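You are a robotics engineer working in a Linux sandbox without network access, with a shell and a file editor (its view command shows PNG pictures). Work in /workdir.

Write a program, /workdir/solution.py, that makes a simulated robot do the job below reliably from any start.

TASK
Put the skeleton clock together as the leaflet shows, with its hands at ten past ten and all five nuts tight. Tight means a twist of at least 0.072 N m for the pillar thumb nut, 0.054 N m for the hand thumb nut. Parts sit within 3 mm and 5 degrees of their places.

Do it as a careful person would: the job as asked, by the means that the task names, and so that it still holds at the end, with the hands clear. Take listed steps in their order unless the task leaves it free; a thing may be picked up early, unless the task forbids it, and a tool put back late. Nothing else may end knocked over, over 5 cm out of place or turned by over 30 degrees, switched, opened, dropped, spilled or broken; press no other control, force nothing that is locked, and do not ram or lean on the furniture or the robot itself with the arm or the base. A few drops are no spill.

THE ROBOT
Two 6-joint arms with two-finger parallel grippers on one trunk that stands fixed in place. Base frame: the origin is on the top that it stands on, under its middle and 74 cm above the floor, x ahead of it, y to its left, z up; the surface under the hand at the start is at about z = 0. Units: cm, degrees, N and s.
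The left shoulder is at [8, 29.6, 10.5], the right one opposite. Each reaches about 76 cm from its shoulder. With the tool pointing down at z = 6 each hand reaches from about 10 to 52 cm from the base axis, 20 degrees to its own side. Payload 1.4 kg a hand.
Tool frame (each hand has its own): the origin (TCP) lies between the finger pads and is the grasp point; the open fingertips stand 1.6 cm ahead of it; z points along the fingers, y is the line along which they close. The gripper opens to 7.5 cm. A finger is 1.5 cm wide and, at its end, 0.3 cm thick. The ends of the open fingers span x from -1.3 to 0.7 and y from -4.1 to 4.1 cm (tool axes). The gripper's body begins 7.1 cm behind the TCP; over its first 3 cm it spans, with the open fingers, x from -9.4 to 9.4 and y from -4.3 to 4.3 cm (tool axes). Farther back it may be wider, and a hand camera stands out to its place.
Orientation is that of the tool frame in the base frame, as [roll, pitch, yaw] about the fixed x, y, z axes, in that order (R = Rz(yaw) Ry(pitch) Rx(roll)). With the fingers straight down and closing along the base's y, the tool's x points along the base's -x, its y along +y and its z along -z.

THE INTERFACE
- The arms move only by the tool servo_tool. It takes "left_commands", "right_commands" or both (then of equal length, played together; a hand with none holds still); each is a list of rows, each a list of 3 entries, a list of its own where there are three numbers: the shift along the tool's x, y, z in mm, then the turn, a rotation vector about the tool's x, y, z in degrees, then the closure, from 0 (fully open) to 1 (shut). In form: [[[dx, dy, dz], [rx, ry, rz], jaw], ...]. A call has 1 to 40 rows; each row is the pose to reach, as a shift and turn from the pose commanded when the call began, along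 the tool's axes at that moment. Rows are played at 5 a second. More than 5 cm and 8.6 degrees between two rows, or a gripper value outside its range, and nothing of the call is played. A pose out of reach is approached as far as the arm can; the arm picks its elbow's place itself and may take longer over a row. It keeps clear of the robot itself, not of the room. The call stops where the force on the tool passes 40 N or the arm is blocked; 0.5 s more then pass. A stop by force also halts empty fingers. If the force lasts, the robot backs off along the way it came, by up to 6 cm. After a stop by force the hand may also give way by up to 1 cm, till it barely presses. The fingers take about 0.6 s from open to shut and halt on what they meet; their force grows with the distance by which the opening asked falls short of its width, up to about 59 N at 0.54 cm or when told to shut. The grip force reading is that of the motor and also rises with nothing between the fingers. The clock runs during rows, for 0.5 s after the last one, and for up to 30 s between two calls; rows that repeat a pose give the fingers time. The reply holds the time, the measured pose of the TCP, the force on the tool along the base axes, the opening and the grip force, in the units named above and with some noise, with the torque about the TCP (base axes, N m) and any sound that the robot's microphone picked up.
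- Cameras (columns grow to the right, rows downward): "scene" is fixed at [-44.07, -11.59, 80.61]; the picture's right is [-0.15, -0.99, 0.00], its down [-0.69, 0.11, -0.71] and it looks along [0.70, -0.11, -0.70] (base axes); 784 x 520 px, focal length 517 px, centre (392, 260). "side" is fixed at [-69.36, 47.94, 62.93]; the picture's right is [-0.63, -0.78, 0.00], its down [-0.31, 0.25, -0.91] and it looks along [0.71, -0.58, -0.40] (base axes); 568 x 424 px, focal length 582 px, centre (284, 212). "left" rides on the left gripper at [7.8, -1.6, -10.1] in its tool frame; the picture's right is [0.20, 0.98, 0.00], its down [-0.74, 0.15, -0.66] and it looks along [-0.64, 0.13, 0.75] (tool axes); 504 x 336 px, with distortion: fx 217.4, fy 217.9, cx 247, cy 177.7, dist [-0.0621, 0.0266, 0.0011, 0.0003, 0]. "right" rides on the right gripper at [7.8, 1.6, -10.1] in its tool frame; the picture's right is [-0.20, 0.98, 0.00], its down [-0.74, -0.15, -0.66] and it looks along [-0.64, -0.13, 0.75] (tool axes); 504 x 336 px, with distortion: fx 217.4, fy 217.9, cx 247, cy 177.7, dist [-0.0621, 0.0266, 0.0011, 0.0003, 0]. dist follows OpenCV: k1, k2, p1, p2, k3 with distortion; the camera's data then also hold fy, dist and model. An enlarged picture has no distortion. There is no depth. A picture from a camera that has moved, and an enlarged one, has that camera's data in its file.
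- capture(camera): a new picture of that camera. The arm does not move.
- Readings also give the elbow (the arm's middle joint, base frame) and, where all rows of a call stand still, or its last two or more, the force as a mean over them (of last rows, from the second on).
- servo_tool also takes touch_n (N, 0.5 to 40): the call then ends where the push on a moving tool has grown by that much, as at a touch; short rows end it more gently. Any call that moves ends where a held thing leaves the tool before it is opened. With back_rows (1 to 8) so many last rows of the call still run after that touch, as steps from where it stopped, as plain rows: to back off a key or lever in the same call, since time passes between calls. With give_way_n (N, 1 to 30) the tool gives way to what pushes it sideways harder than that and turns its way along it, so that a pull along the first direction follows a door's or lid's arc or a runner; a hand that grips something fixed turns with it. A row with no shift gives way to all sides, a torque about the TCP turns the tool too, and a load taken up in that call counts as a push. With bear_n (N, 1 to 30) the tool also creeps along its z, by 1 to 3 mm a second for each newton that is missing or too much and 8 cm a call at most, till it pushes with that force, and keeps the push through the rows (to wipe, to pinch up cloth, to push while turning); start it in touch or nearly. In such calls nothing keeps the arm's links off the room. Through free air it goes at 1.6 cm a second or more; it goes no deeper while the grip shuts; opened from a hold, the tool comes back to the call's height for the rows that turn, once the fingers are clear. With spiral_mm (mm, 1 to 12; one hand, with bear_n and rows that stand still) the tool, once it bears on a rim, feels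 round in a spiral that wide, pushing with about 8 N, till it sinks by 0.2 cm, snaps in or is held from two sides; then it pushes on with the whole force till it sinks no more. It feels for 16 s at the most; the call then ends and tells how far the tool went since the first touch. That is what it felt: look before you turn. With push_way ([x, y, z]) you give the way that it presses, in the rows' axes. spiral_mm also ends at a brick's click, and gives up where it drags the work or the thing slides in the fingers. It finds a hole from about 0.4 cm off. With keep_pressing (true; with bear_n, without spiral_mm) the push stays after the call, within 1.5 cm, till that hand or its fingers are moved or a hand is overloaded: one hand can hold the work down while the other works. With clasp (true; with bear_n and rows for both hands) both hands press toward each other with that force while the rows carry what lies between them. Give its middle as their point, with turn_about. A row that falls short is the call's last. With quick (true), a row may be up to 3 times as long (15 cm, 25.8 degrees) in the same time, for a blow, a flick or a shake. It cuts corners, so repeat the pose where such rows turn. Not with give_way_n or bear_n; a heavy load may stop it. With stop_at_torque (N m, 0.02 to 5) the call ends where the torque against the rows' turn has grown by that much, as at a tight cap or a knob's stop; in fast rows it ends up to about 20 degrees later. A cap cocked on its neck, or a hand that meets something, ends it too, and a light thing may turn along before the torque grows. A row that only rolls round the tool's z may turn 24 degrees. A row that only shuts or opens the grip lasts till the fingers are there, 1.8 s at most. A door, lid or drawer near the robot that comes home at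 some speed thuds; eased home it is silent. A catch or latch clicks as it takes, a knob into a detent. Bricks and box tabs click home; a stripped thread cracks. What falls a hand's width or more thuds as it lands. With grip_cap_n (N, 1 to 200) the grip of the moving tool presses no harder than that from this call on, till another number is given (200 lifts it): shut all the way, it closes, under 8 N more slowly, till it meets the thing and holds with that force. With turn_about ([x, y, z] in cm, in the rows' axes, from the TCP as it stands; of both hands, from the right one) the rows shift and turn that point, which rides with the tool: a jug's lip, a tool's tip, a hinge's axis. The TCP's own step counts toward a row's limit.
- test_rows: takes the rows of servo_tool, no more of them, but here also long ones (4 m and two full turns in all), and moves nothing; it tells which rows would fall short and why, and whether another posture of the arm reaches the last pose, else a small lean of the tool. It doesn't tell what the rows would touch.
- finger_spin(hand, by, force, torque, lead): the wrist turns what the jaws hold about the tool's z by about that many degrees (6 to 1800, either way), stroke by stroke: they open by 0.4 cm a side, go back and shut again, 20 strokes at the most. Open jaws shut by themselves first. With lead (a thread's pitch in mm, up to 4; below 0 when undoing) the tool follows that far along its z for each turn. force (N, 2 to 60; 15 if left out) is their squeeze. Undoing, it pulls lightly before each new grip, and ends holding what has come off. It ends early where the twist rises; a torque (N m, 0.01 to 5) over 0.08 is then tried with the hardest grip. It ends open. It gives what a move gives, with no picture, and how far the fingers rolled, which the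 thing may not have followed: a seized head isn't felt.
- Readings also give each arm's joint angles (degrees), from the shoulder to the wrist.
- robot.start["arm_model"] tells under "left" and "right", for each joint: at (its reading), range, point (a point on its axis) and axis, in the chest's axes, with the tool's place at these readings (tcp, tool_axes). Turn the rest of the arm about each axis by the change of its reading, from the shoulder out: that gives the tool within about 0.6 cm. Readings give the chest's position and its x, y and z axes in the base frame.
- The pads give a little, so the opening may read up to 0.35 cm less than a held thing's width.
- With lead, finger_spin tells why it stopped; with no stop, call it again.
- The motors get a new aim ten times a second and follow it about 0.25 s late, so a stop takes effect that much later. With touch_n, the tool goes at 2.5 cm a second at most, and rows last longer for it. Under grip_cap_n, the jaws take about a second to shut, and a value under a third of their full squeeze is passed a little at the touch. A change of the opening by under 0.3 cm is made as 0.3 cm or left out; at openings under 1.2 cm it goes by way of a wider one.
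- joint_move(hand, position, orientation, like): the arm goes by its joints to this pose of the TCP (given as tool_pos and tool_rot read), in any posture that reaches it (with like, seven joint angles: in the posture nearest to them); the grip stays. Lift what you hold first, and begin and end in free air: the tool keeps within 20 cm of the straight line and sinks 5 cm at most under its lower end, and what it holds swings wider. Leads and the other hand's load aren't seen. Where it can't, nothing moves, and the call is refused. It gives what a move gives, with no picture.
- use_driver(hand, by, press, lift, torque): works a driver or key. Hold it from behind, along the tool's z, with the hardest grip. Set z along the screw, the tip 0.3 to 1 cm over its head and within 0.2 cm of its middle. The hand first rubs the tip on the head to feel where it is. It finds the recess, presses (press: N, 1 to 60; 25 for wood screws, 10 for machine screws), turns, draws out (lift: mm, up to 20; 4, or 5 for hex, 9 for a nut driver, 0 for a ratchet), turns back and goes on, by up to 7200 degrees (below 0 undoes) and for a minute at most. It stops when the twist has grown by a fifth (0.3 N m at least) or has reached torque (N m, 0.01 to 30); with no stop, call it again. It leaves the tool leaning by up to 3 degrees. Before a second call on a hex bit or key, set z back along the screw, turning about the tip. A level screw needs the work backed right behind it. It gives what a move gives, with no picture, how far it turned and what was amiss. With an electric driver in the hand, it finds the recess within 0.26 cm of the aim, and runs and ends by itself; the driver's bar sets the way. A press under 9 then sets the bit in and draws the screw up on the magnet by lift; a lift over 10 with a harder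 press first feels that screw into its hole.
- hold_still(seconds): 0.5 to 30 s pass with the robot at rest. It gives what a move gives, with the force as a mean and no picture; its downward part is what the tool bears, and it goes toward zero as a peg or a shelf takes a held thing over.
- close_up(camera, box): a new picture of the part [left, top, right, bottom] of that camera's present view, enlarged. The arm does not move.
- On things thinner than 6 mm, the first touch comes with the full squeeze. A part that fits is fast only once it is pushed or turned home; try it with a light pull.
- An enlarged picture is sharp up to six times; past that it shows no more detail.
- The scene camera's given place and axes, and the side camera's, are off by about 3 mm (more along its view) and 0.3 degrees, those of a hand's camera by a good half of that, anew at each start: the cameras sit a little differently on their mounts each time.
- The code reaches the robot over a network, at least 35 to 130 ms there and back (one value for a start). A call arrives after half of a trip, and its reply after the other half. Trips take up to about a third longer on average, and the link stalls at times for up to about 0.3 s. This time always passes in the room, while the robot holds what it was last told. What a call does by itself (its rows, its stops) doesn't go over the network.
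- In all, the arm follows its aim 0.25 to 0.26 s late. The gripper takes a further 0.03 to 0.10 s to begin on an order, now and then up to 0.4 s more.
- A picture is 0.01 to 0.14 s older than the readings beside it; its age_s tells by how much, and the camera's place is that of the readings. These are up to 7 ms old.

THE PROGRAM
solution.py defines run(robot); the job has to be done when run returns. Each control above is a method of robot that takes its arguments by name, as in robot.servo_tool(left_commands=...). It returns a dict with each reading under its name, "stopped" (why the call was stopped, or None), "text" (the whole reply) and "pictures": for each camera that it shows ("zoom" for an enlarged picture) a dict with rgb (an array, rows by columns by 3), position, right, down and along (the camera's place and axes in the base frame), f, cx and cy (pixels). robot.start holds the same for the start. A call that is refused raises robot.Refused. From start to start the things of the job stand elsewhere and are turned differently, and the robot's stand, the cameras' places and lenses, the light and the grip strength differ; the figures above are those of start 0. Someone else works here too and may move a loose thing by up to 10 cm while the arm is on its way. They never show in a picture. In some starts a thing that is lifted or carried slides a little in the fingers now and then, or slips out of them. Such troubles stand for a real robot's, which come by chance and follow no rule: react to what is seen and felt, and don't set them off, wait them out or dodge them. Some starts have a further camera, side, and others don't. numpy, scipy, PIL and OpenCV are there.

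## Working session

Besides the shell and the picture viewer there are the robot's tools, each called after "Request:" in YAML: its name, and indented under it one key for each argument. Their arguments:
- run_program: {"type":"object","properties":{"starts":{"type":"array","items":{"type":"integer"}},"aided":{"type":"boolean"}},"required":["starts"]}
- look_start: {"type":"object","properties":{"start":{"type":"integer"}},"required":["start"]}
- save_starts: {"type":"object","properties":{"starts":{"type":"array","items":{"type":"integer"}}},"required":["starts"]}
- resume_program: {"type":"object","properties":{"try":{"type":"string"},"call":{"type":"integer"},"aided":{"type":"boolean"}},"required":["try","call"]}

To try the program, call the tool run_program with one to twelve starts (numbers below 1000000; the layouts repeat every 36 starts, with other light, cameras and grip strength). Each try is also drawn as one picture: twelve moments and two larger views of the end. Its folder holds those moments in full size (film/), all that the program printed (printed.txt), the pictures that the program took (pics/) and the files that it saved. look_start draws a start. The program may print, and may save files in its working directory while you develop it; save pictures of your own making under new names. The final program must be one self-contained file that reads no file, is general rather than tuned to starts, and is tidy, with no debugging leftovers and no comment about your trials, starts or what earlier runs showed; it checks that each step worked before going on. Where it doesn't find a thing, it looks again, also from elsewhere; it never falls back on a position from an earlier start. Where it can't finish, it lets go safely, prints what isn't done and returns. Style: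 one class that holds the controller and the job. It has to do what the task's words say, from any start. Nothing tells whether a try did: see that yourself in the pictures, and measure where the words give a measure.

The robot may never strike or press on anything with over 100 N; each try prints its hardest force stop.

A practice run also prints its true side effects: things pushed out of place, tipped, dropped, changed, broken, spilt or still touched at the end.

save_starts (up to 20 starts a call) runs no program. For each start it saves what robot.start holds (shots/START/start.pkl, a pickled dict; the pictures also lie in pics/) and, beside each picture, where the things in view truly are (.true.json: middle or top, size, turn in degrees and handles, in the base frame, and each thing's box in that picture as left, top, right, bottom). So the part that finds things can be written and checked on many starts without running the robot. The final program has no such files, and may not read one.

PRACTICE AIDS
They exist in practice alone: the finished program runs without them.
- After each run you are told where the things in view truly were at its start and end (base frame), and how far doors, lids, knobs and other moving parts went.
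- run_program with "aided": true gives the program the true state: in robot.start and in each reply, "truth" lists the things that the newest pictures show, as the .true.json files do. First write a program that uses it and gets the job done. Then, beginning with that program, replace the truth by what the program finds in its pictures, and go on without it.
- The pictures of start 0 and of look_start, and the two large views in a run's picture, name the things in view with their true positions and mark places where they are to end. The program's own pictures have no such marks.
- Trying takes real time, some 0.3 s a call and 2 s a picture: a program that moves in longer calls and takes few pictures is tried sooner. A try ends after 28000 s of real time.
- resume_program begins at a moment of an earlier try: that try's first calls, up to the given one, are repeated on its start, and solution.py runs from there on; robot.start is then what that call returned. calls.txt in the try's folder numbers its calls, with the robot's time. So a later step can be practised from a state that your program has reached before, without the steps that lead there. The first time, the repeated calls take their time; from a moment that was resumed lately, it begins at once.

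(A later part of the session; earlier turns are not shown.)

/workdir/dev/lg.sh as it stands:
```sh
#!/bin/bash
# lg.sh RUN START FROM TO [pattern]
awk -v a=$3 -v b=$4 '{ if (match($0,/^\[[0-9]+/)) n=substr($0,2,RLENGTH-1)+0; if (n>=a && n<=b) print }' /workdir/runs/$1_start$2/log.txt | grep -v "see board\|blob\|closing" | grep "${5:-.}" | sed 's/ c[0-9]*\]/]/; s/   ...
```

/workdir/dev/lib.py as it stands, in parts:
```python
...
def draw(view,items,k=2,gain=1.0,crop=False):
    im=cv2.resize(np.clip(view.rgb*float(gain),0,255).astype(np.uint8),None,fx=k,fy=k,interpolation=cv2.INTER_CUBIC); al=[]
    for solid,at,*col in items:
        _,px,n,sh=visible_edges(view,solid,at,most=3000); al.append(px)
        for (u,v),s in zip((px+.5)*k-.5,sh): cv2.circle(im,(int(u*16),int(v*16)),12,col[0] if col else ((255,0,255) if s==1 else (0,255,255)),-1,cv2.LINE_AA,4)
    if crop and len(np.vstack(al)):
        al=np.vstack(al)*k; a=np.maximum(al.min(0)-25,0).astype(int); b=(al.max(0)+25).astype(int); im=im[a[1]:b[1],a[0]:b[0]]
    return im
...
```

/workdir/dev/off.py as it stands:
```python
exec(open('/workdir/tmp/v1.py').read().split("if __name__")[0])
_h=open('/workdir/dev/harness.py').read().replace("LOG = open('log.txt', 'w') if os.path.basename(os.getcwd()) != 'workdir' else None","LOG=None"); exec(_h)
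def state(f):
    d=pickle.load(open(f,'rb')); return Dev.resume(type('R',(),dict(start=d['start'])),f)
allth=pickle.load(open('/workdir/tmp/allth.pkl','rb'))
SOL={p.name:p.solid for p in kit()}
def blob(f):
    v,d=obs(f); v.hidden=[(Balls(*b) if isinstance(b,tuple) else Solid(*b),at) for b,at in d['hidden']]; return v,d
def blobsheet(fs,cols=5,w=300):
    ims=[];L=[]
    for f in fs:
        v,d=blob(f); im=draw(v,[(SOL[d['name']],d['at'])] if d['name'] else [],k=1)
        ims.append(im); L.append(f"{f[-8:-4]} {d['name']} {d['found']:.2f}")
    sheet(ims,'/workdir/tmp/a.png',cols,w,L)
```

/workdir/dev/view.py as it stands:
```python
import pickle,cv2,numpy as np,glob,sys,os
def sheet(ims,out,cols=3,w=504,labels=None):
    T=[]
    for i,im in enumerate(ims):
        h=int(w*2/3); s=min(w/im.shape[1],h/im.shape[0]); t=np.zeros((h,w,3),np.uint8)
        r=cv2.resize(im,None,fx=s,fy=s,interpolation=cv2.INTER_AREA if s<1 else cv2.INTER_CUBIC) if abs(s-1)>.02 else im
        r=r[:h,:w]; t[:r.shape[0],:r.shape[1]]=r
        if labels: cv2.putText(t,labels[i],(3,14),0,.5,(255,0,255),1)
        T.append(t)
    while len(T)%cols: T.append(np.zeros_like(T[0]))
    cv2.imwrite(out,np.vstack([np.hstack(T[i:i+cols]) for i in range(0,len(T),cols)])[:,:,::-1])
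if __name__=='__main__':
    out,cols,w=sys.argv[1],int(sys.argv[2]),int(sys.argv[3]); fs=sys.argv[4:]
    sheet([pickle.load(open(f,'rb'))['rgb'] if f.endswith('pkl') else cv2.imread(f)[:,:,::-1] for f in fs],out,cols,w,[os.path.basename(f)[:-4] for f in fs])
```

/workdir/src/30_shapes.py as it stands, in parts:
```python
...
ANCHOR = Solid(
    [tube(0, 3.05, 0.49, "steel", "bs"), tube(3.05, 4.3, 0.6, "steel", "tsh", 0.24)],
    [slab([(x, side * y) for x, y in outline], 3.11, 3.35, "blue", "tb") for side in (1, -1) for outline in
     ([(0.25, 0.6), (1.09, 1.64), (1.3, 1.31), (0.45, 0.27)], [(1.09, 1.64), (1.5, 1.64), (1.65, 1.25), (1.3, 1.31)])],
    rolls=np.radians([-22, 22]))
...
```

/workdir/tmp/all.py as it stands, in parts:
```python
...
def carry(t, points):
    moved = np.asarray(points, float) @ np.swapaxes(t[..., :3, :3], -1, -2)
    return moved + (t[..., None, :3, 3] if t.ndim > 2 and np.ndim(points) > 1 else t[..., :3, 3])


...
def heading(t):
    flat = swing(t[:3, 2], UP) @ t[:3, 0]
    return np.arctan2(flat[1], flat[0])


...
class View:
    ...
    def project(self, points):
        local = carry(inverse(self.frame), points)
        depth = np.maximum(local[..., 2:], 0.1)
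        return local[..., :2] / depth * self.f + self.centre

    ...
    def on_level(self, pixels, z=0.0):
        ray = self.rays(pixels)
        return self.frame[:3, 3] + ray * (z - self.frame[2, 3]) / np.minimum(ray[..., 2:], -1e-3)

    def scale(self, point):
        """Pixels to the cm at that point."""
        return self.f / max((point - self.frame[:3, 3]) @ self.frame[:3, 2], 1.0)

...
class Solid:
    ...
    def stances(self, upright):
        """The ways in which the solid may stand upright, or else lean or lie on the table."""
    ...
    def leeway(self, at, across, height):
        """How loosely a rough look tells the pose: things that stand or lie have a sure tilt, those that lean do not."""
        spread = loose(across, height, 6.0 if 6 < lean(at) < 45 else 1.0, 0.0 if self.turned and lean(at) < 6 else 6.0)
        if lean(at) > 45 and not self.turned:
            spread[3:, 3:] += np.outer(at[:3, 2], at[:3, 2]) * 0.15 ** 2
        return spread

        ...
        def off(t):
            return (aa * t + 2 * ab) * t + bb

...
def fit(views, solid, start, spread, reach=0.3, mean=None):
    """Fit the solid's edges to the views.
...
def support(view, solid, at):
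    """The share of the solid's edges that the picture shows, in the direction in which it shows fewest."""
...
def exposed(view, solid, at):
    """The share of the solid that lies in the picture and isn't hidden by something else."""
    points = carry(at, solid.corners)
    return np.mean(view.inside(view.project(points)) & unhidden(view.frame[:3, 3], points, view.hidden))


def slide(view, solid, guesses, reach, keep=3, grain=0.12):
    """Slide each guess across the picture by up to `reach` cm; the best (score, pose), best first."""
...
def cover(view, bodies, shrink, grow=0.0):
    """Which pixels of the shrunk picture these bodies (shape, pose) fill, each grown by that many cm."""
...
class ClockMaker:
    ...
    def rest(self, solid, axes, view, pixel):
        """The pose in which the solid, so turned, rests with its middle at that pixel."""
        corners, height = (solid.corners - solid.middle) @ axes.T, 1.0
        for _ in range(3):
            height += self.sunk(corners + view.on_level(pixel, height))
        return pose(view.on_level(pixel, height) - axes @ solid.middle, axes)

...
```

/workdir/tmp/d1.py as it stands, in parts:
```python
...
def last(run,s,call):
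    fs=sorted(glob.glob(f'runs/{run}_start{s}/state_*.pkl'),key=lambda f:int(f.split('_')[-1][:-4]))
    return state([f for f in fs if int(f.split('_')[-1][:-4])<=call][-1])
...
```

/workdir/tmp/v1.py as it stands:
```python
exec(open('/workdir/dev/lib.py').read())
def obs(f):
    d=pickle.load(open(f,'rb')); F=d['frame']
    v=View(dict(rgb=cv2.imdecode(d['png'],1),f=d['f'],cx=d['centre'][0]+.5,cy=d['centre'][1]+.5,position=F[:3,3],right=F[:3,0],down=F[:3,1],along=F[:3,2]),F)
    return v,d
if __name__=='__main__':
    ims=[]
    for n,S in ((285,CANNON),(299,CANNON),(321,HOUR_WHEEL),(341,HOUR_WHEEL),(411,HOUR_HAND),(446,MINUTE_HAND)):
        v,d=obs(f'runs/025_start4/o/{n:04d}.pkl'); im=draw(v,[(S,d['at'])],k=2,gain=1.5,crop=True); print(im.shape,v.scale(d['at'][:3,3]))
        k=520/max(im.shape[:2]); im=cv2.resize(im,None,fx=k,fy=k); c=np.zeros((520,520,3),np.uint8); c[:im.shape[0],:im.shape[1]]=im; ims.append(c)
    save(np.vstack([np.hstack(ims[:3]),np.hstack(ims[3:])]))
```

```bash
cd /workdir; for s in 2 4 8 9 11 17 18 20 22 23 25 27; do echo "== $s"; grep -E "DROP|TIPPED|TROUBLE" runs/041_start$s/log.txt | cut -c1-110 | head -24; done
```

```text
== 2
[228 t318 c55] DROP copper wheel
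[228 t318 c55] TROUBLE the copper wheel was dropped
[284 t392 c60] DROP anchor
[284 t392 c60] TROUBLE the anchor was dropped
[711 t835 c189] TROUBLE the anchor was not found
[1124 t1274 c300] TROUBLE the anchor was not found
[1534 t1717 c397] TROUBLE the anchor was not found
== 4
[130 t176 c40] DROP barrel
[130 t176 c40] TROUBLE the barrel was dropped
[192 t260 c45] DROP large wheel
[192 t260 c45] TROUBLE the large wheel was dropped
[205 t273 c48] TIPPED large wheel [16.95 33.77  0.66] 50.57
[209 t280 c48] TIPPED large wheel [16.99 33.91  0.7 ] 50.68
[223 t302 c56] TROUBLE the large wheel was not caught by the fingers
[226 t307 c56] TIPPED large wheel [16.8  34.03  0.69] 50.17
[231 t319 c57] TIPPED large wheel [17.22 34.09  0.78] 50.87
[251 t366 c65] TIPPED large wheel [14.9  14.06  0.53] 50.1
[328 t481 c72] DROP anchor
[328 t481 c72] TROUBLE the anchor was dropped
[342 t490 c76] TIPPED anchor [30.25 43.8   0.73] 88.93
[346 t501 c77] TIPPED anchor [29.98 44.05  0.84] 88.87
[367 t539 c83] TIPPED anchor [16.85 14.54  0.54] 88.49
[386 t569 c89] TIPPED anchor [16.99 14.39  0.56] 88.52
[405 t599 c95] TIPPED anchor [16.97 14.36  0.55] 88.48
[424 t630 c101] TIPPED anchor [16.93 14.43  0.54] 88.48
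[443 t660 c106] TIPPED anchor [16.97 14.53  0.54] 88.49
[462 t690 c113] TIPPED anchor [16.98 14.45  0.53] 88.48
[481 t721 c119] TIPPED anchor [17.   14.54  0.54] 88.49
[500 t752 c126] TIPPED anchor [16.96 14.46  0.57] 88.49
[519 t783 c132] TIPPED anchor [17.02 14.53  0.54] 88.5
[538 t813 c138] TIPPED anchor [17.01 14.49  0.52] 88.48
== 8
[142 t187 c43] DROP barrel
[142 t187 c43] TROUBLE the barrel was dropped
[199 t261 c48] DROP large wheel
[199 t261 c48] TROUBLE the large wheel was dropped
[236 t284 c57] TIPPED large wheel [36.68 50.59  1.51] 51.05
[240 t297 c57] TIPPED large wheel [36.52 51.01  1.51] 50.41
[342 t462 c70] DROP anchor
[342 t462 c70] TROUBLE the anchor was dropped
[354 t471 c72] TIPPED anchor [45.33 42.59  1.64] 88.35
[358 t479 c72] TIPPED anchor [45.17 42.96  1.7 ] 88.32
[377 t513 c78] TIPPED anchor [41.16 20.33  0.6 ] 88.38
[396 t552 c86] TROUBLE the anchor is not where it was
[409 t566 c88] TIPPED anchor [12.03 45.67  0.75] 88.11
[413 t575 c88] TIPPED anchor [11.7  45.85  0.98] 87.6
[483 t698 c101] DROP escape wheel
[483 t698 c101] TROUBLE the escape wheel was dropped
[616 t864 c116] DROP cannon pinion
[616 t864 c116] TROUBLE the cannon pinion was dropped
[765 t989 c147] TIPPED cannon pinion [44.86 31.13  1.01] 96.81
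[770 t1002 c147] TIPPED cannon pinion [44.64 31.49  1.1 ] 95.84
[780 t1022 c153] TROUBLE the cannon pinion was not caught by the fingers
[783 t1027 c153] TIPPED cannon pinion [44.59 31.41  1.13] 95.75
[787 t1033 c154] TIPPED cannon pinion [44.82 31.6   1.18] 94.83
[808 t1075 c160] TIPPED cannon pinion [21.09 10.57  0.83] 94.89
== 9
[252 t344 c81] DROP copper wheel
[252 t344 c81] TROUBLE the copper wheel was dropped
[311 t416 c86] DROP anchor
[311 t416 c86] TROUBLE the anchor was dropped
[329 t437 c89] TROUBLE the anchor is not where it was
[344 t448 c93] TIPPED anchor [38.02 44.48  1.58] 70.11
[348 t459 c93] TIPPED anchor [38.37 43.92  1.65] 70.44
[367 t499 c102] TIPPED anchor [28.81 11.04  0.65] 69.97
[382 t534 c108] TROUBLE the anchor slipped out of the fingers
[445 t610 c115] DROP escape wheel
[445 t610 c115] TROUBLE the escape wheel was dropped
[473 t643 c118] TROUBLE the escape wheel slipped out of the fingers
[584 t736 c144] TIPPED escape wheel [51.33 33.56  0.56] 74.28
[588 t747 c145] TIPPED escape wheel [51.61 33.52  0.62] 74.63
[689 t898 c161] DROP minute wheel
[689 t898 c161] TROUBLE the minute wheel was dropped
[746 t965 c166] DROP cannon pinion
[746 t965 c166] TROUBLE the cannon pinion was dropped
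== 11
[244 t335 c64] DROP copper wheel
[244 t335 c64] TROUBLE the copper wheel was dropped
[292 t397 c69] TROUBLE the anchor is not where it was
[303 t407 c71] TIPPED anchor [42.11 17.68  0.68] 88.64
[307 t416 c72] TIPPED anchor [42.11 17.69  0.65] 88.43
[323 t450 c77] DROP anchor
[323 t450 c77] TROUBLE the anchor was dropped
[335 t460 c80] TIPPED anchor [41.77 19.48  0.62] 88.31
[339 t469 c81] TIPPED anchor [41.5  19.52  0.56] 89.23
[358 t506 c85] TIPPED anchor [12.17  8.09  0.58] 89.04
[377 t543 c92] TROUBLE the anchor is not where it was
[391 t554 c95] TIPPED anchor [14.85  1.02  0.56] 69.98
[395 t564 c95] TIPPED anchor [14.82  1.21  0.53] 69.78
[466 t687 c108] DROP escape wheel
[466 t687 c108] TROUBLE the escape wheel was dropped
[537 t773 c117] DROP front plate
[537 t773 c117] TROUBLE the front plate was dropped
[636 t918 c128] DROP cannon pinion
[636 t918 c128] TROUBLE the cannon pinion was dropped
== 17
[158 t193 c49] DROP barrel
[158 t193 c49] TROUBLE the barrel was dropped
[207 t257 c53] TROUBLE the arm was stopped on its way down
[266 t275 c56] TROUBLE the arm was stopped on its way down
== 18
[221 t280 c58] DROP copper wheel
[221 t280 c58] TROUBLE the copper wheel was dropped
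[276 t359 c64] DROP anchor
[276 t359 c64] TROUBLE the anchor was dropped
[336 t441 c71] DROP escape wheel
[336 t441 c71] TROUBLE the escape wheel was dropped
[466 t570 c96] TIPPED escape wheel [43.64 11.01  0.69] 75.06
[470 t579 c98] TIPPED escape wheel [43.7  10.84  0.71] 75.27
[540 t711 c110] DROP front plate
[540 t711 c110] TROUBLE the front plate was dropped
[635 t848 c121] DROP cannon pinion
[635 t848 c121] TROUBLE the cannon pinion was dropped
== 20
[218 t272 c60] TROUBLE the copper wheel is not where it was
[233 t288 c62] TIPPED copper wheel [8.22 7.3  3.72] 145.21
[238 t303 c63] TIPPED copper wheel [8.26 7.4  3.38] 145.47
[266 t303 c75] TROUBLE the copper wheel cannot be reached
[269 t321 c75] TIPPED copper wheel [8.26 7.4  3.38] 145.47
[273 t327 c75] TIPPED copper wheel [8.47 7.66 3.41] 145.3
[325 t327 c97] TROUBLE the copper wheel cannot be reached
[328 t357 c97] TIPPED copper wheel [8.47 7.66 3.41] 145.3
[332 t364 c97] TIPPED copper wheel [8.37 7.4  3.38] 145.13
[360 t364 c109] TROUBLE the copper wheel cannot be reached
[363 t382 c109] TIPPED copper wheel [8.37 7.4  3.38] 145.13
[367 t388 c109] TIPPED copper wheel [8.41 7.45 3.43] 145.36
[393 t388 c122] TROUBLE the copper wheel cannot be reached
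[396 t408 c122] TIPPED copper wheel [8.41 7.45 3.43] 145.36
[400 t413 c122] TIPPED copper wheel [8.32 7.59 3.49] 145.37
[452 t413 c144] TROUBLE the copper wheel cannot be reached
[455 t443 c145] TIPPED copper wheel [8.32 7.59 3.49] 145.37
[460 t450 c145] TIPPED copper wheel [8.35 7.38 3.4 ] 145.35
[489 t450 c157] TROUBLE the copper wheel cannot be reached
== 22
[222 t321 c48] DROP copper wheel
[222 t321 c48] TROUBLE the copper wheel was dropped
[289 t413 c55] DROP anchor
[289 t413 c55] TROUBLE the anchor was dropped
[320 t456 c58] TROUBLE the anchor slipped out of the fingers
[348 t481 c65] TIPPED anchor [39.68 -2.75  0.43] 87.9
[353 t499 c65] TIPPED anchor [40.04 -3.33  0.6 ] 88.66
[421 t637 c77] DROP escape wheel
[421 t637 c77] TROUBLE the escape wheel was dropped
[454 t688 c81] TROUBLE the escape wheel was not caught by the fingers
== 23
[164 t223 c57] DROP barrel
[164 t223 c57] TROUBLE the barrel was dropped
[256 t351 c64] DROP copper wheel
[256 t351 c64] TROUBLE the copper wheel was dropped
[316 t427 c70] DROP anchor
[316 t427 c70] TROUBLE the anchor was dropped
[332 t441 c74] TIPPED anchor [39.1  11.79  0.46] 70.07
[337 t456 c74] TIPPED anchor [39.24 11.45  0.69] 69.86
[403 t565 c84] DROP escape wheel
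[403 t565 c84] TROUBLE the escape wheel was dropped
[516 t710 c97] TIPPED cannon pinion [14.3  23.88  0.72] 33.45
[528 t738 c99] TROUBLE the arm was stopped on its way down
[548 t773 c103] DROP cannon pinion
[548 t773 c103] TROUBLE the cannon pinion was dropped
[676 t900 c123] TIPPED cannon pinion [12.97 25.31  1.11] 96.92
[682 t916 c124] TIPPED cannon pinion [12.83 25.57  0.91] 95.66
[682 t916 c125] TROUBLE the cannon pinion cannot be reached
[685 t923 c125] TIPPED cannon pinion [12.83 25.57  0.91] 95.66
[690 t934 c126] TIPPED cannon pinion [12.74 25.46  0.84] 95.78
[690 t934 c127] TROUBLE the cannon pinion cannot be reached
[693 t940 c127] TIPPED cannon pinion [12.74 25.46  0.84] 95.78
[698 t950 c127] TIPPED cannon pinion [12.73 25.4   0.74] 95.69
[698 t950 c129] TROUBLE the cannon pinion cannot be reached
[701 t956 c129] TIPPED cannon pinion [12.73 25.4   0.74] 95.69
== 25
[210 t268 c69] TIPPED barrel [42.98 29.09  0.71] 15.24
[214 t278 c69] TIPPED barrel [43.01 29.4   0.91] 15.01
[226 t297 c70] DROP barrel
[226 t297 c70] TROUBLE the barrel was dropped
[241 t309 c72] TIPPED barrel [42.78 29.12  0.82] 15.16
[245 t317 c72] TIPPED barrel [43.18 29.15  0.89] 15.55
[346 t458 c82] DROP copper wheel
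[346 t458 c82] TROUBLE the copper wheel was dropped
[402 t530 c88] TROUBLE the arm was stopped on its way
[434 t554 c92] DROP anchor
[434 t554 c92] TROUBLE the anchor was dropped
[453 t583 c95] TROUBLE the arm was stopped on its way down
[551 t728 c105] DROP escape wheel
[551 t728 c105] TROUBLE the escape wheel was dropped
[618 t795 c124] TIPPED escape wheel [32.89  6.11  4.09] 128.08
[622 t804 c124] TIPPED escape wheel [32.84  6.2   4.27] 127.63
[642 t848 c137] TIPPED escape wheel [15.06  4.12  0.61] 73.89
[819 t1114 c159] DROP cannon pinion
[819 t1114 c159] TROUBLE the cannon pinion was dropped
[853 t1160 c164] TIPPED cannon pinion [ 7.87 -5.57  1.07] 96.8
[857 t1167 c164] TIPPED cannon pinion [ 7.32 -5.2   1.02] 96.33
== 27
[193 t271 c39] DROP copper wheel
[193 t271 c39] TROUBLE the copper wheel was dropped
[254 t357 c45] DROP anchor
[254 t357 c45] TROUBLE the anchor was dropped
[313 t439 c52] DROP escape wheel
[313 t439 c52] TROUBLE the escape wheel was dropped
[371 t510 c58] DROP front plate
[371 t510 c58] TROUBLE the front plate was dropped
[440 t610 c66] TROUBLE the minute wheel slipped out of the fingers
[500 t691 c73] DROP cannon pinion
[500 t691 c73] TROUBLE the cannon pinion was dropped
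[588 t771 c89] TIPPED cannon pinion [42.02 26.98  1.05] 97.37
[592 t782 c89] TIPPED cannon pinion [42.02 26.93  1.38] 97.17
```

```bash
cd /workdir && W=150 dev/lg.sh 041 2 280 345; ls runs/041_start2/b | head -60 | tr '\n' ' '
```

```text
[280 t385] see anchor [0.69 0.7 ] [ 0.02 -0.02 -0.02 0.44 0.09 0.02]
[280 t385] down miss [-0.05 0.01 -0.07]
[281 t387] width 1.03 30.9
[284 t392] DROP anchor
[284 t392] TROUBLE the anchor was dropped
[290 t402] look left 1389.61 1183.69 [-27.33 -32.02 21.13 -21.54 -17.87 36.72]
[291 t402] see peg board 0.6776461959920423 [-0.2 0.09 -0.22 -0.14 -0.18 0.34]
[292 t402] see leaflet 0.6313377588197177 [-0.2 -0.4 -0.14 -0.41 0.75 -0.96]
[297 t402] found []
[298 t402] found []
[299 t402] found []
[300 t402] found []
[301 t402] found []
[301 t402] tipped []
[301 t402] tipped []
[301 t402] tipped []
[301 t402] tipped []
[301 t402] tipped []
[303 t411] look left 146.66 1037.18 [ -8.46 -14.67 1.74 -15.38 -19.43 38.7 ]
[304 t411] see peg board 0.7132148033872876 [ 0.13 0.18 -0.06 -0.21 0.2 0.18]
[305 t411] see leaflet 0.6703634248775733 [ 0.13 0.32 -0.14 -0.26 0.09 0.42]
[310 t411] found []
[310 t411] tipped []
[313 t420] look right 112.0 925.29 [-36.28 10.09 -21.89 -12.19 -3.38 -32.27]
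[320 t428] look left 98.16 827.22 [-43.65 -30.12 28.58 -16.96 -12.14 43.27]
[322 t428] see peg board 0.6740542163947589 [-0.12 -0.13 0.05 0.06 -0.28 -0.21]
[323 t428] see leaflet 0.5521536613748929 [-0.83 0.23 -0.13 -0.2 -0.32 -0.21]
[328 t428] found []
[329 t428] found []
[330 t428] found []
[331 t428] found []
[331 t428] tipped []
[331 t428] tipped []
[331 t428] tipped []
[331 t428] tipped []
[334 t441] look right 68.5 758.79 [ 7.65 -28.76 12.39 -14.14 12.85 -33.5 ]
[335 t441] see leaflet 0.6297179145686697 [ 0.33 0.52 -0.09 -0.1 -0.2 0.89]
[340 t441] found []
[341 t441] found []
[342 t441] found []
[343 t441] found []
[343 t441] tipped []
[343 t441] tipped []
[343 t441] tipped []
[343 t441] tipped []
[345 t451] look right 51.03 707.81 [-93.48 -30.38 16.2 -11.78 8.79 -6.45]
0069.pkl 0070.pkl 0071.pkl 0072.pkl 0073.pkl 0074.pkl 0075.pkl 0076.pkl 0077.pkl 0078.pkl 0079.pkl 0080.pkl 0087.pkl 0088.pkl 0089.pkl 0097.pkl 0098.pkl 0107.pkl 0108.pkl 0117.pkl 0118.pkl 0133.pkl 0140.pkl 0141.pkl 0142.pkl 0143.pkl 0144.pkl 0145.pkl 0241.pkl 0297.pkl 0298.pkl 0299.pkl 0300.pkl 0301.pkl 0310.pkl 0328.pkl 0329.pkl 0330.pkl 0331.pkl 0340.pkl 0341.pkl 0342.pkl 0343.pkl 0358.pkl 0374.pkl 0375.pkl 0376.pkl 0377.pkl 0386.pkl 0396.pkl 0397.pkl 0398.pkl 0399.pkl 0400.pkl 0401.pkl 0402.pkl 0409.pkl 0410.pkl 0419.pkl 0420.pkl 
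```

```bash
cd /workdir && W=170 dev/lg.sh 041 4 340 410 "plan|TIPPED|set down|miss|width"; echo; W=200 dev/lg.sh 041 17 195 290 | grep -v test_rows; echo; W=170 dev/lg.sh 041 22 420 470;
```

```text
[196 t239] see held [0.66 1. ] [-0.01 -0.02 -0.01 -0.08 0.05 -0.03]
[196 t239] off [ 0.06 -0.01 1.99 -0.07 -0.42 0.22] [0.2, -0.1, 0.0]
[199 t241] see held [0.61 1. ] [ 0.01 -0. -0.01 -0.03 -0.14 0.06]
[199 t241] off [ 0.05 0.05 -0.03 0.18 -0.44 0.4 ] [-0.8, 0.4, 1.9]
[203 t245] see seated [0.67 0.65] [ 0.03 0.01 -0. -0.07 0.12 -0. ]
[203 t245] RESULT barrel [-0.01 0.03 -0. -0.12 -0.07 0. ]
[203 t245] KEEP 203
[203 t245] plan large wheel 1.2 left True [31.33 13.78 2.6 ] 12.0 [ 83.48 -22.03 53.43 -21.88 -6.96 37.61] [ -47.65 -0.79 31.08 -32.73 11.38 -103.22]
[205 t253] see large wheel [0.65 0.65] [-0.11 -0.02 0.03 -0.17 0.67 -0.01]
 !! 206 servo_tool None | time: 256.1 left hand out of reach, approached as far as the arm can: row 12 (row 12: the arm would meet the robot's body; short by 0.4 cm and 0.0 degrees) left joints allow 
[207 t257] TROUBLE the arm was stopped on its way down
[260 t262] plan large wheel 1.2 left False [18. 24. 0.] 25.0 [ 74.34 -1.8 44.58 -18.7 -6.83 15.92] [-56.51 -1.73 44.89 -21.33 12.56 -29.52]
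[262 t268] see large wheel [0.68 0.71] [ 0.04 -0.09 0.1 -0.1 0.67 -0.06]
[264 t272] see large wheel [0.66 0.68] [-0.08 0.12 -0.02 0.03 0.68 -0.13]
[264 t272] pick miss [-0.38 -0.2 0.05]
 !! 265 servo_tool None | time: 274.5 left hand out of reach, approached as far as the arm can: row 10 (row 10: the arm would meet the robot's body; short by 0.5 cm and 0.0 degrees) left joints allow 
[266 t275] TROUBLE the arm was stopped on its way down
Traceback (most recent call last):
 File "solution.py", line 2110, in run
 try: f(robot); print('done')
 ~^^^^^^^
 File "solution.py", line 2189, in run
 try: c.fit_part(p); c.keep(); print(p.name,round(c.reply['time']),end='; ')
 ~~~~~~~~~~^^^
 File "solution.py", line 2046, in fit_part
 self.advance(part)
 ~~~~~~~~~~~~^^^^^^
 File "solution.py", line 2181, in advance
 super().advance(p)
 ~~~~~~~~~~~~~~~^^^
 File "solution.py", line 1990, in advance
 move = part.balks % 3 == 2 and self.fetch(part) or self.plan(part) or self.fetch(part)
 ~~~~~~~~~~^^^^^^
 File "solution.py", line 1663, in fetch
 tools = tools[self.leeroom(part, tools, 0.3) > 0.03]
 ~~~~~~~~~~~~^^^^^^^^^^^^^^^^^^
 File "solution.py", line 1575, in leeroom
 room = part.solid.distance(carry(tools, balls[:, :3]).reshape(-1, 3)).reshape(*tools.shape[:-2], -1) - balls[:, 3]
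 ~~~~~~~~~~~~~~~~~~~~~~~~~~~~~~~~~~~~~~~~~~~~~~~~~~~~~~~~~~~~~~~~~~~~~~^^^^^^^^^^^^^^^^^^^^^^^
ValueError: cannot reshape array of size 0 into shape (0,newaxis)

[421 t637] DROP escape wheel
[421 t637] TROUBLE the escape wheel was dropped
[428 t654] look right 843.08 1623.46 [ 51.81 7.39 -13.94 -30.79 23.08 -42.63]
[429 t654] see peg board 0.7834265757397538 [ 0.08 0.08 0.02 0.11 -0.13 0.1 ]
[430 t654] see leaflet 0.67193230480366 [ 0. 0. -0.03 0. 0. -0.53]
[435 t654] found [('escape wheel', 0.56, [49.0, 12.0])]
[435 t654] plan escape wheel 1.2 left True [29.03 -1.94 2.6 ] 16.0 [-21.01 35.89 -16.12 -35.09 -2.62 -6.88] [-53.29 21.98 -2.21 -29.49 -13.52 -51.63]
[438 t666] see escape wheel [0.58 0.57] [ 0.18 -0.22 -0.11 0.13 0.11 -0.03]
[440 t670] see escape wheel [0.59 0.61] [-0.09 0.27 -0.04 0.29 0.27 0.21]
[440 t670] pick miss [-0.28 0.11 -0.2 ]
[442 t673] see escape wheel [0.6 0.61] [ 0.01 0. 0.01 0.24 0.24 -0.03]
[442 t673] pick miss [ 0.13 -0.13 0.23]
[444 t677] see escape wheel [0.59 0.61] [ 0.01 -0.01 0.01 0.22 0.21 -0.04]
[444 t677] pick miss [-0.07 -0.12 -0.03]
[446 t679] see escape wheel [0.6 0.62] [-0.04 -0.03 -0.03 0.27 0.28 -0.08]
[446 t679] down miss [-0.25 -0.06 -0.18]
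[448 t681] see escape wheel [0.6 0.63] [ 0. 0.01 0.02 0.2 0.28 -0.02]
[448 t681] down miss [-0.08 -0.15 0.13]
[450 t683] see escape wheel [0.59 0.59] [-0.05 -0.01 -0.01 0.27 0.28 -0.06]
[450 t683] down miss [-0.14 -0.16 -0.34]
[452 t685] see escape wheel [0.59 0.62] [ 0.07 0.02 -0.02 -0.06 0.13 0.04]
[452 t685] down miss [ 0.07 -0.22 0.41]
[453 t687] width 2.64 33.7
[454 t688] TROUBLE the escape wheel was not caught by the fingers
[459 t696] see escape wheel [0.57 0.53] [ 0.23 -0.2 0.27 0.07 -0.19 -0.2 ]
[461 t700] see escape wheel [0.56 0.57] [-0.27 0.19 -0.1 0.71 0.17 -0.08]
Traceback (most recent call last):
 File "solution.py", line 2110, in run
 try: f(robot); print('done')
 ~^^^^^^^
 File "solution.py", line 2189, in run
 try: c.fit_part(p); c.keep(); print(p.name,round(c.reply['time']),end='; ')
 ~~~~~~~~~~^^^
 File "solution.py", line 2046, in fit_part
 self.advance(part)
 ~~~~~~~~~~~~^^^^^^
 File "solution.py", line 2181, in advance
 super().advance(p)
 ~~~~~~~~~~~~~~~^^^
 File "solution.py", line 1990, in advance
 move = part.balks % 3 == 2 and self.fetch(part) or self.plan(part) or self.fetch(part)
 ~~~~~~~~~~^^^^^^
 File "solution.py", line 1663, in fetch
 tools = tools[self.leeroom(part, tools, 0.3) > 0.03]
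 ~~~~~~~~~~~~^^^^^^^^^^^^^^^^^^
 File "solution.py", line 1575, in leeroom
 room = part.solid.distance(carry(tools, balls[:, :3]).reshape(-1, 3)).reshape(*tools.shape[:-2], -1) - balls[:, 3]
 ~~~~~~~~~~~~~~~~~~~~~~~~~~~~~~~~~~~~~~~~~~~~~~~~~~~~~~~~~~~~~~~~~~~~~~^^^^^^^^^^^^^^^^^^^^^^^
ValueError: cannot reshape array of size 0 into shape (0,newaxis)
```

```bash
cd /workdir && cat > tmp/b1.py <<'E'
exec(open('/workdir/dev/off.py').read())
fs=[f'runs/041_start2/b/{n:04d}.pkl' for n in (297,298,299,300,301,310,328,329,330,331)]
blobsheet(fs,5,300)
for f in fs: print(f[-8:-4], blob(f)[1]['points'].mean(0), len(blob(f)[1]['points']))
E
python3 tmp/b1.py; python3 dev/view.py tmp/b.png 3 500 runs/041_start20/o/0218.jpg runs/041_start20/o/0238.jpg runs/041_start20/o/0273.jpg; W=170 dev/lg.sh 041 4 340 410 | grep -E "plan|TIPPED|set down|miss|width"
```

```text
0297 [35.06 15.44  0.5 ] 192
0298 [35.72 -9.14  0.5 ] 25
0299 [ 42.38 -26.43   0.5 ] 23
0300 [45.23  0.21  0.5 ] 15
0301 [53.1  -8.46  0.5 ] 221
0310 [33.83 15.54  0.5 ] 127
0328 [ 30.21 -30.88   0.5 ] 23
0329 [35.71 -8.99  0.5 ] 40
0330 [ 42.19 -26.2    0.5 ] 25
0331 [ 52.47 -11.3    0.5 ] 118
[342 t490] TIPPED anchor [30.25 43.8 0.73] 88.93
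[346 t501] TIPPED anchor [29.98 44.05 0.84] 88.87
[346 t501] plan anchor 0.98 left False [17.01 14.24 0.54] 82.5 [ 27.7 10.52 28.03 -43.85 -1.02 -9.68] [-50.74 -9.77 48.16 -43.97 1.62 23.68]
[350 t512] pick miss [-0.18 0.04 -0.16]
[352 t515] pick miss [-0.11 -0.07 -0.07]
[354 t518] pick miss [0.01 0. 0.1 ]
[356 t520] down miss [ 0.03 -0. 0.07]
[357 t522] width 0.87 36.4
[364 t536] set down [-0.13 0.17 -0.04]
[367 t539] TIPPED anchor [16.85 14.54 0.54] 88.49
[367 t539] plan anchor 0.98 left False [17.01 14.25 0.52] 82.5 [-50.41 -10.19 48.51 -43.55 1.47 23.67] [-50.57 -9.39 47.92 -43.75 1.48 23.83]
[371 t549] pick miss [ 0.15 -0.23 0.04]
[373 t552] pick miss [-0.01 -0.03 0.15]
[375 t554] down miss [-0.03 -0.01 -0.08]
[376 t556] width 0.87 36.3
[383 t566] set down [-0.05 0.01 -0.02]
[386 t569] TIPPED anchor [16.99 14.39 0.56] 88.52
[386 t569] plan anchor 0.98 left False [17.01 14.25 0.52] 82.5 [-50.38 -9.75 48.11 -43.61 1.48 23.7 ] [-50.57 -9.43 47.94 -43.76 1.5 23.89]
[390 t579] pick miss [ 0.09 -0.06 0.04]
[392 t582] pick miss [-0.03 0.06 -0.02]
[394 t584] down miss [ 0.01 -0. 0.02]
[395 t586] width 0.87 37.3
[402 t596] set down [-0.06 -0.05 -0.02]
[405 t599] TIPPED anchor [16.97 14.36 0.55] 88.48
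[405 t599] plan anchor 0.98 left False [17.02 14.27 0.52] 82.5 [-50.43 -9.68 48.08 -43.6 1.52 24.2 ] [-50.49 -9.42 47.94 -43.72 1.52 24.26]
[409 t609] pick miss [-0.03 -0. -0.07]
```

View /workdir/tmp/a.png

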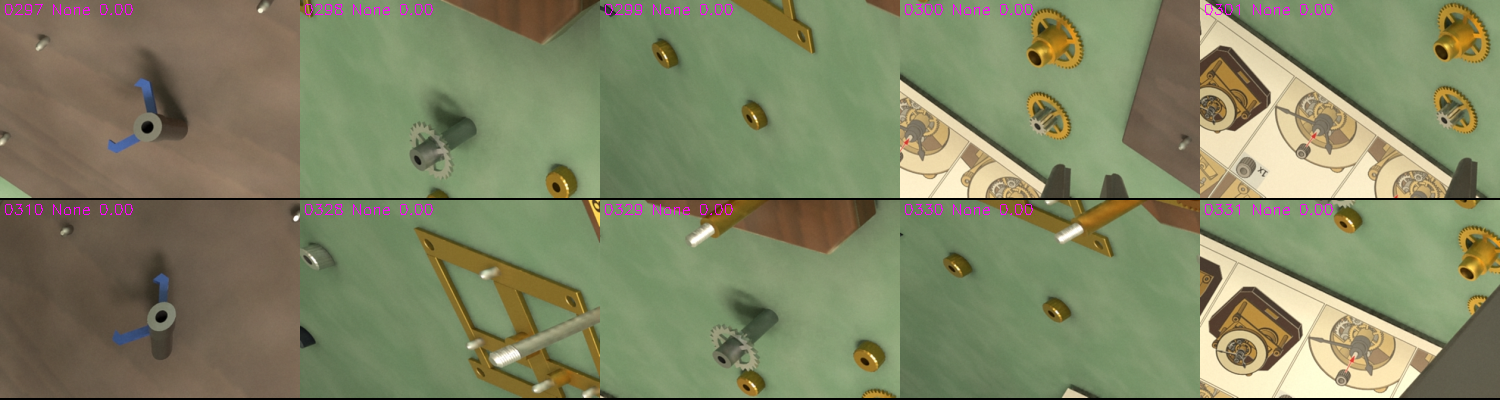

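View /workdir/tmp/b.png

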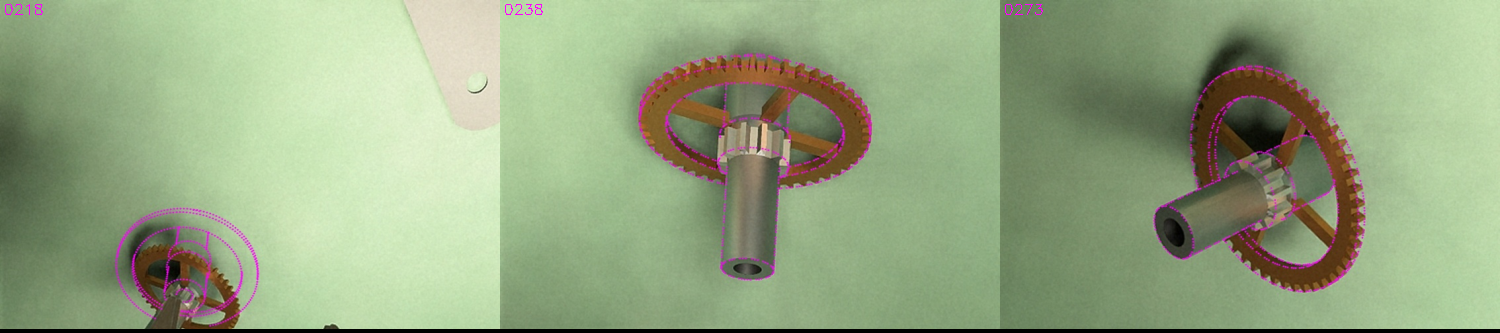

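```bash
cd /workdir && sed -n '/^def support/,$p' src/20_vision.py | head -120; grep -n "^def \|^class " src/20_vision.py; W=150 dev/lg.sh 041 8 376 398; W=150 dev/lg.sh 041 11 357 378 | tail -14
```

```text
def support(view, solid, at):
    """The share of the solid's edges that the picture shows, in the direction in which it shows fewest."""
    _, pixels, normals, sharp = visible_edges(view, solid, at)
    if len(pixels) < 8:
        return 0.0
    sigma = np.maximum(np.where(sharp < 1, 0.08, 0.04) * view.scale(carry(at, solid.middle)), 1.1)
    place, clear = edge_peaks(view, pixels, normals, int(2.5 * sigma.max()))
    hits = (clear * np.exp(-0.5 * (place / sigma[:, None]) ** 2)).max(1)
    shown, due = ((normals.T * weights) @ normals for weights in (sharp * hits, sharp))
    return np.linalg.eigvals(np.linalg.solve(due + np.eye(2), shown)).real.min()


def exposed(view, solid, at):
    """The share of the solid that lies in the picture and isn't hidden by something else."""
    points = carry(at, solid.corners)
    return np.mean(view.inside(view.project(points)) & unhidden(view.frame[:3, 3], points, view.hidden))


def slide(view, solid, guesses, reach, keep=3, grain=0.12):
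    """Slide each guess across the picture by up to `reach` cm; the best (score, pose), best first."""
    middle = carry(guesses[0], solid.middle)
    shrink = max(1.0, round(2 * grain * view.scale(middle)) / 2)
    span = int(reach * view.scale(middle) / shrink) + 1
    maps = [np.pad(m, span + 2) for m in view.edges(shrink)]
    found = []
    for guess in guesses:
        _, pixels, normals, sharp = visible_edges(view, solid, guess, most=200)
        if len(pixels) < 8:
            continue
        cells = np.round((pixels + 0.5) / shrink - 0.5).astype(int) + 2
        kinds = np.round(np.arctan2(normals[:, 1], normals[:, 0]) / (np.pi / 8)).astype(int) % 8
        crowd = ((cdist(pixels, pixels) < 1.5 * shrink) & (np.abs(normals @ normals.T) > 0.9)).sum(1)
        weights = np.sqrt(sharp) / crowd
        score = np.zeros((2 * span + 1, 2 * span + 1), np.float32)
        for (u, v), kind, weight in zip(cells, kinds, weights / weights.sum()):
            score += np.float32(weight) * maps[kind][v:v + 2 * span + 1, u:u + 2 * span + 1]
        rows, columns = np.nonzero(score >= cv2.dilate(score, np.ones((5, 5))))
        centre = carry(guess, solid.middle)
        for i in np.argsort(-score[rows, columns])[:keep]:
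            pixel = view.project(centre) + (np.array([columns[i], rows[i]]) - span) * shrink
            moved = view.frame[:3, 3] + view.rays(pixel) * ((centre - view.frame[:3, 3]) @ view.frame[:3, 2])
            found.append((float(score[rows[i], columns[i]]), shifted(guess, moved - centre)))
    return sorted(found, key=lambda f: -f[0])[:keep]


def cover(view, bodies, shrink, grow=0.0):
    """Which pixels of the shrunk picture these bodies (shape, pose) fill, each grown by that many cm."""
    mask = np.zeros(np.ceil(view.size[::-1] / shrink).astype(int), np.uint8)
    for body, at in bodies:
        if isinstance(body, Balls):
            shapes = [(centre[None], radius) for centre, radius in zip(body.centres, body.radii)]
        else:
            shapes = [(carry(at, corners), 0.0) for corners, _ in body.pieces]
        for points, radius in shapes:
            depth = (points - view.frame[:3, 3]) @ view.frame[:3, 2]
            if depth.min() > radius + 1:
                hull = cv2.convexHull(np.clip(view.project(points) / shrink, -9000, 9000).round().astype(np.int32))
                cv2.fillConvexPoly(mask, hull, 1)
                cv2.polylines(mask, [np.vstack([hull, hull[:1]])], False, 1, int(2 * (radius + grow) * view.f / depth.mean() / shrink) + 1)
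    return mask > 0


def hunt(views, face, places, yaws, keep):
    """Likely poses, well apart, of a big thing that isn't green and has this flat four-cornered face."""
    def on_face(u, v):
        return [np.array([(1 - a) * (1 - b), a * (1 - b), a * b, (1 - a) * b]) @ face for a, b in zip(u, v)]

    def frame(margin):
        du, dv = margin / np.linalg.norm(face[1] - face[0]), margin / np.linalg.norm(face[3] - face[0])
        run, ends = np.tile(np.linspace(0.1, 0.9, 6), 2), np.repeat([0.0, 1.0], 6)
        return on_face(run, ends + dv * (2 * ends - 1)) + on_face(ends + du * (2 * ends - 1), run)

    points = np.array(frame(-1.5) + on_face([0.3, 0.7, 0.7, 0.3], [0.3, 0.3, 0.7, 0.7]) + frame(3.0))
    signs = np.repeat([1.0, -1.0], [28, 24])
    scores = np.zeros((len(yaws), len(places)))
    for view in views:
        redness = view.tones(1.5)[..., 1]
        foreign = np.clip((redness - np.percentile(redness, 20) - 0.17) / 0.05, -1, 1) * ~cover(view, view.hidden, 1, 1.0)
        for score, yaw in zip(scores, yaws):
            pixels = view.project(places[:, None] + points @ rz(yaw).T).astype(np.float32)
            score += cv2.remap(foreign.astype(np.float32), pixels, None, cv2.INTER_NEAREST) @ signs
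    best, found = scores.max(0), []
    for _ in range(keep):
        i = best.argmax()
        found.append(pose(places[i], rz(yaws[scores[:, i].argmax()])))
        best[np.linalg.norm(places - places[i], axis=1) < 7] = -np.inf
    return found
5:class View:
74:def block(corners, stuff, lines=()):
81:def slab(outline, bottom, top, stuff, edges="t"):
88:def bar(x0, x1, y0, y1, bottom, top, stuff, edges="t"):
92:class Solid:
219:def passing(eye, points, centres):
227:def unhidden(eye, points, bodies, slack=0.012):
238:class Balls:
253:def visible_edges(view, solid, at, most=500):
270:def edge_peaks(view, pixels, normals, reach, blur=0.8):
288:def fit(views, solid, start, spread, reach=0.3, mean=None):
335:def support(view, solid, at):
347:def exposed(view, solid, at):
353:def slide(view, solid, guesses, reach, keep=3, grain=0.12):
380:def cover(view, bodies, shrink, grow=0.0):
397:def hunt(views, face, places, yaws, keep):
[377 t513] see anchor [0.69 0.69] [ 0.17 0.06 0.13 -0.69 -0.52 0.15]
[377 t513] KEEP 377
[377 t513] TIPPED anchor [41.16 20.33 0.6 ] 88.38
[377 t513] plan anchor 1.2 left False [12. 45. 0.05] 51.0 [-11.27 -4.24 49.58 -80.03 -13.6 -17.68] [ 5.2 -5.11 60.24 -27.46 38.07 -50.7 ]
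[379 t521] see anchor [0.65 0.71] [ 0.04 -0.12 -0.07 -0.26 0.01 -0.24]
[381 t525] see anchor [0.65 0.72] [-0.07 -0.15 -0.06 0.09 -0.18 -0.26]
[381 t525] pick miss [-0.31 -0.23 0.18]
[383 t528] see anchor [0.68 0.72] [ 0.01 -0.02 -0.01 0.01 -0.11 0.05]
[383 t528] pick miss [ 0.03 -0.06 0.23]
[385 t530] see anchor [0.66 0.72] [ 0.03 0. -0.04 0.05 0.01 -0.06]
[385 t530] down miss [ 0.03 -0.07 -0.1 ]
[386 t532] width 1.08 30.5
[388 t535] see held [0.62 1. ] [ 0.06 -0.04 -0.06 -0.11 -0.36 -0.49]
[390 t542] see held [0.68 1. ] [ 0.19 0.05 0.14 0.67 -0.18 0.17]
[392 t546] see held [0.66 1. ] [ 0.17 0.08 0.04 0.3 -0.09 -0.13]
[393 t548] set down [-0.56 0.32 0.33]
[396 t552] see anchor [0.17 0.09] [ 0.17 -0.13 0.03 0.19 1.53 -1.93]
[396 t552] TROUBLE the anchor is not where it was
[360 t513] see anchor [0.7 0.65] [-0.02 0.14 0.11 0.11 0.02 -0.2 ]
[362 t517] see anchor [0.69 0.65] [-0.01 -0.04 -0.02 -0.06 -0.05 -0.09]
[362 t517] pick miss [ 0.07 -0.02 0.12]
[364 t520] see anchor [0.68 0.65] [-0.03 -0.03 -0.03 -0.04 -0.06 -0.01]
[364 t520] pick miss [ 0.03 -0.1 -0.05]
[366 t522] see anchor [0.69 0.67] [ 0.03 0. 0.01 0.01 -0.13 -0.02]
[366 t522] down miss [ 0.03 -0.04 -0.01]
[367 t524] width 1.01 33.0
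[369 t526] see held [0.73 1. ] [-0.16 -0.01 -0.01 0.03 0.12 -0.34]
[371 t533] see held [0.65 2. ] [-0.15 -0.09 0.12 -0.01 0.31 0.22]
[373 t537] see held [0.67 1. ] [-0.15 -0.06 0.11 -0.05 0.09 0.14]
[374 t539] set down [ 0.25 0.05 -0.12]
[377 t543] see anchor [0.09 0.04] [ 0.75 0.41 0.69 -0.93 0.99 4.8 ]
[377 t543] TROUBLE the anchor is not where it was
```

```bash
cd /workdir && cat > tmp/b2.py <<'E'
exec(open('/workdir/tmp/d1.py').read().split("if __name__")[0])
c=last('041',2,290); ims=[]
for n in (297,310,374,396):
    view,d=blob(f'runs/041_start2/b/{n:04d}.pkl'); pixels=view.project(d['points']); solid=ANCHOR; c.peg_board.at=d['peg']
    low, high = pixels.min(0), pixels.max(0)
    size = np.linalg.norm(high - low) / view.scale(view.on_level((low + high) / 2, 1))
    cells = tuple(np.clip(pixels, 0, view.size - 1).astype(int).T[::-1])
    print(n,d['points'].mean(0),'size',size,solid.radius,'hidden',[(type(b).__name__,at[:3,3].round()) for b,at in view.hidden if np.linalg.norm(at[:2,3]-d['points'].mean(0)[:2])<12])
    guesses = [c.rest(solid, axes, view, (low + high) / 2) for axes in solid.stances(True)]
    reach = 0.5 + max(size / 5, size / 2 - solid.radius)
    for match, guess in slide(view, solid, guesses, reach, 3, grain=0.06 + solid.radius / 40):
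        guess = c.rest(solid, guess[:3, :3], view, view.project(carry(guess, solid.middle)))
        at = fit([view], solid, guess, solid.leeway(guess, 0.6, 0.3), 0.2 + solid.radius / 20)[0]
        within, around = (cover(view, [(solid, at)], 1, grow)[cells].sum() for grow in (0.25, 1.3))
        print('  ',match,at[:3,3],np.degrees(heading(at)),support(view, solid, at),exposed(view, solid, at),within,around); ims.append(draw(view,[(solid,at)],k=1))
sheet(ims,'/workdir/tmp/a.png',6,260,['']*len(ims))
E
python3 tmp/b2.py
```

```text
297 [35.06 15.44  0.5 ] size 6.700131070517193 2.4265458990095365 hidden []
   0.12293587625026703 [31.5  15.92  0.78] -75.87703807862388 0.10769206833882031 1.0 125 192
   0.11967909336090088 [30.42 16.75  1.02] -74.19698170468268 0.04422071106793498 1.0 84 172
   0.11842576414346695 [30.85 16.76  0.91] -69.02781035311737 0.11409326006378849 1.0 97 178
310 [33.83 15.54  0.5 ] size 6.714392616327194 2.4265458990095365 hidden [('Solid', array([31., 18., 26.]))]
   0.2161860316991806 [31.7  16.03  0.78] -67.16181721928957 0.20864766222083395 1.0 94 123
   0.18269440531730652 [31.64 16.    0.73] -3.034252465066922 0.2290361805747314 1.0 62 116
   0.18045200407505035 [31.64 16.04  0.82] -88.68461434747348 0.20919693924687222 1.0 64 122
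374 [33.45 17.11  0.5 ] size 1.67890215680445 2.4265458990095365 hidden []
   0.0879066064953804 [33.38  9.68  1.05] -111.48313911442935 0.1250600187451794 0.2916666666666667 16 16
   0.08626031130552292 [32.98  9.48  1.13] -0.11553764520311285 0.11570506730318617 0.3229166666666667 16 16
   0.07795356214046478 [33.03  8.86  1.14] 14.944375246509905 0.13363133500262875 0.2916666666666667 16 16
396 [ 4.06 16.84  0.5 ] size 7.979696983444488 2.4265458990095365 hidden []
   0.14664512872695923 [ 3.83 14.37 -0.03] 51.23280869493082 0.06449951907986551 1.0 43 91
   0.12352581322193146 [ 3.78 13.83 -0.01] 66.2199167763871 0.06725766821533467 1.0 42 90
   0.12167221307754517 [ 2.87 14.83  0.03] 45.19482868807426 0.0845030520836086 1.0 75 86
```

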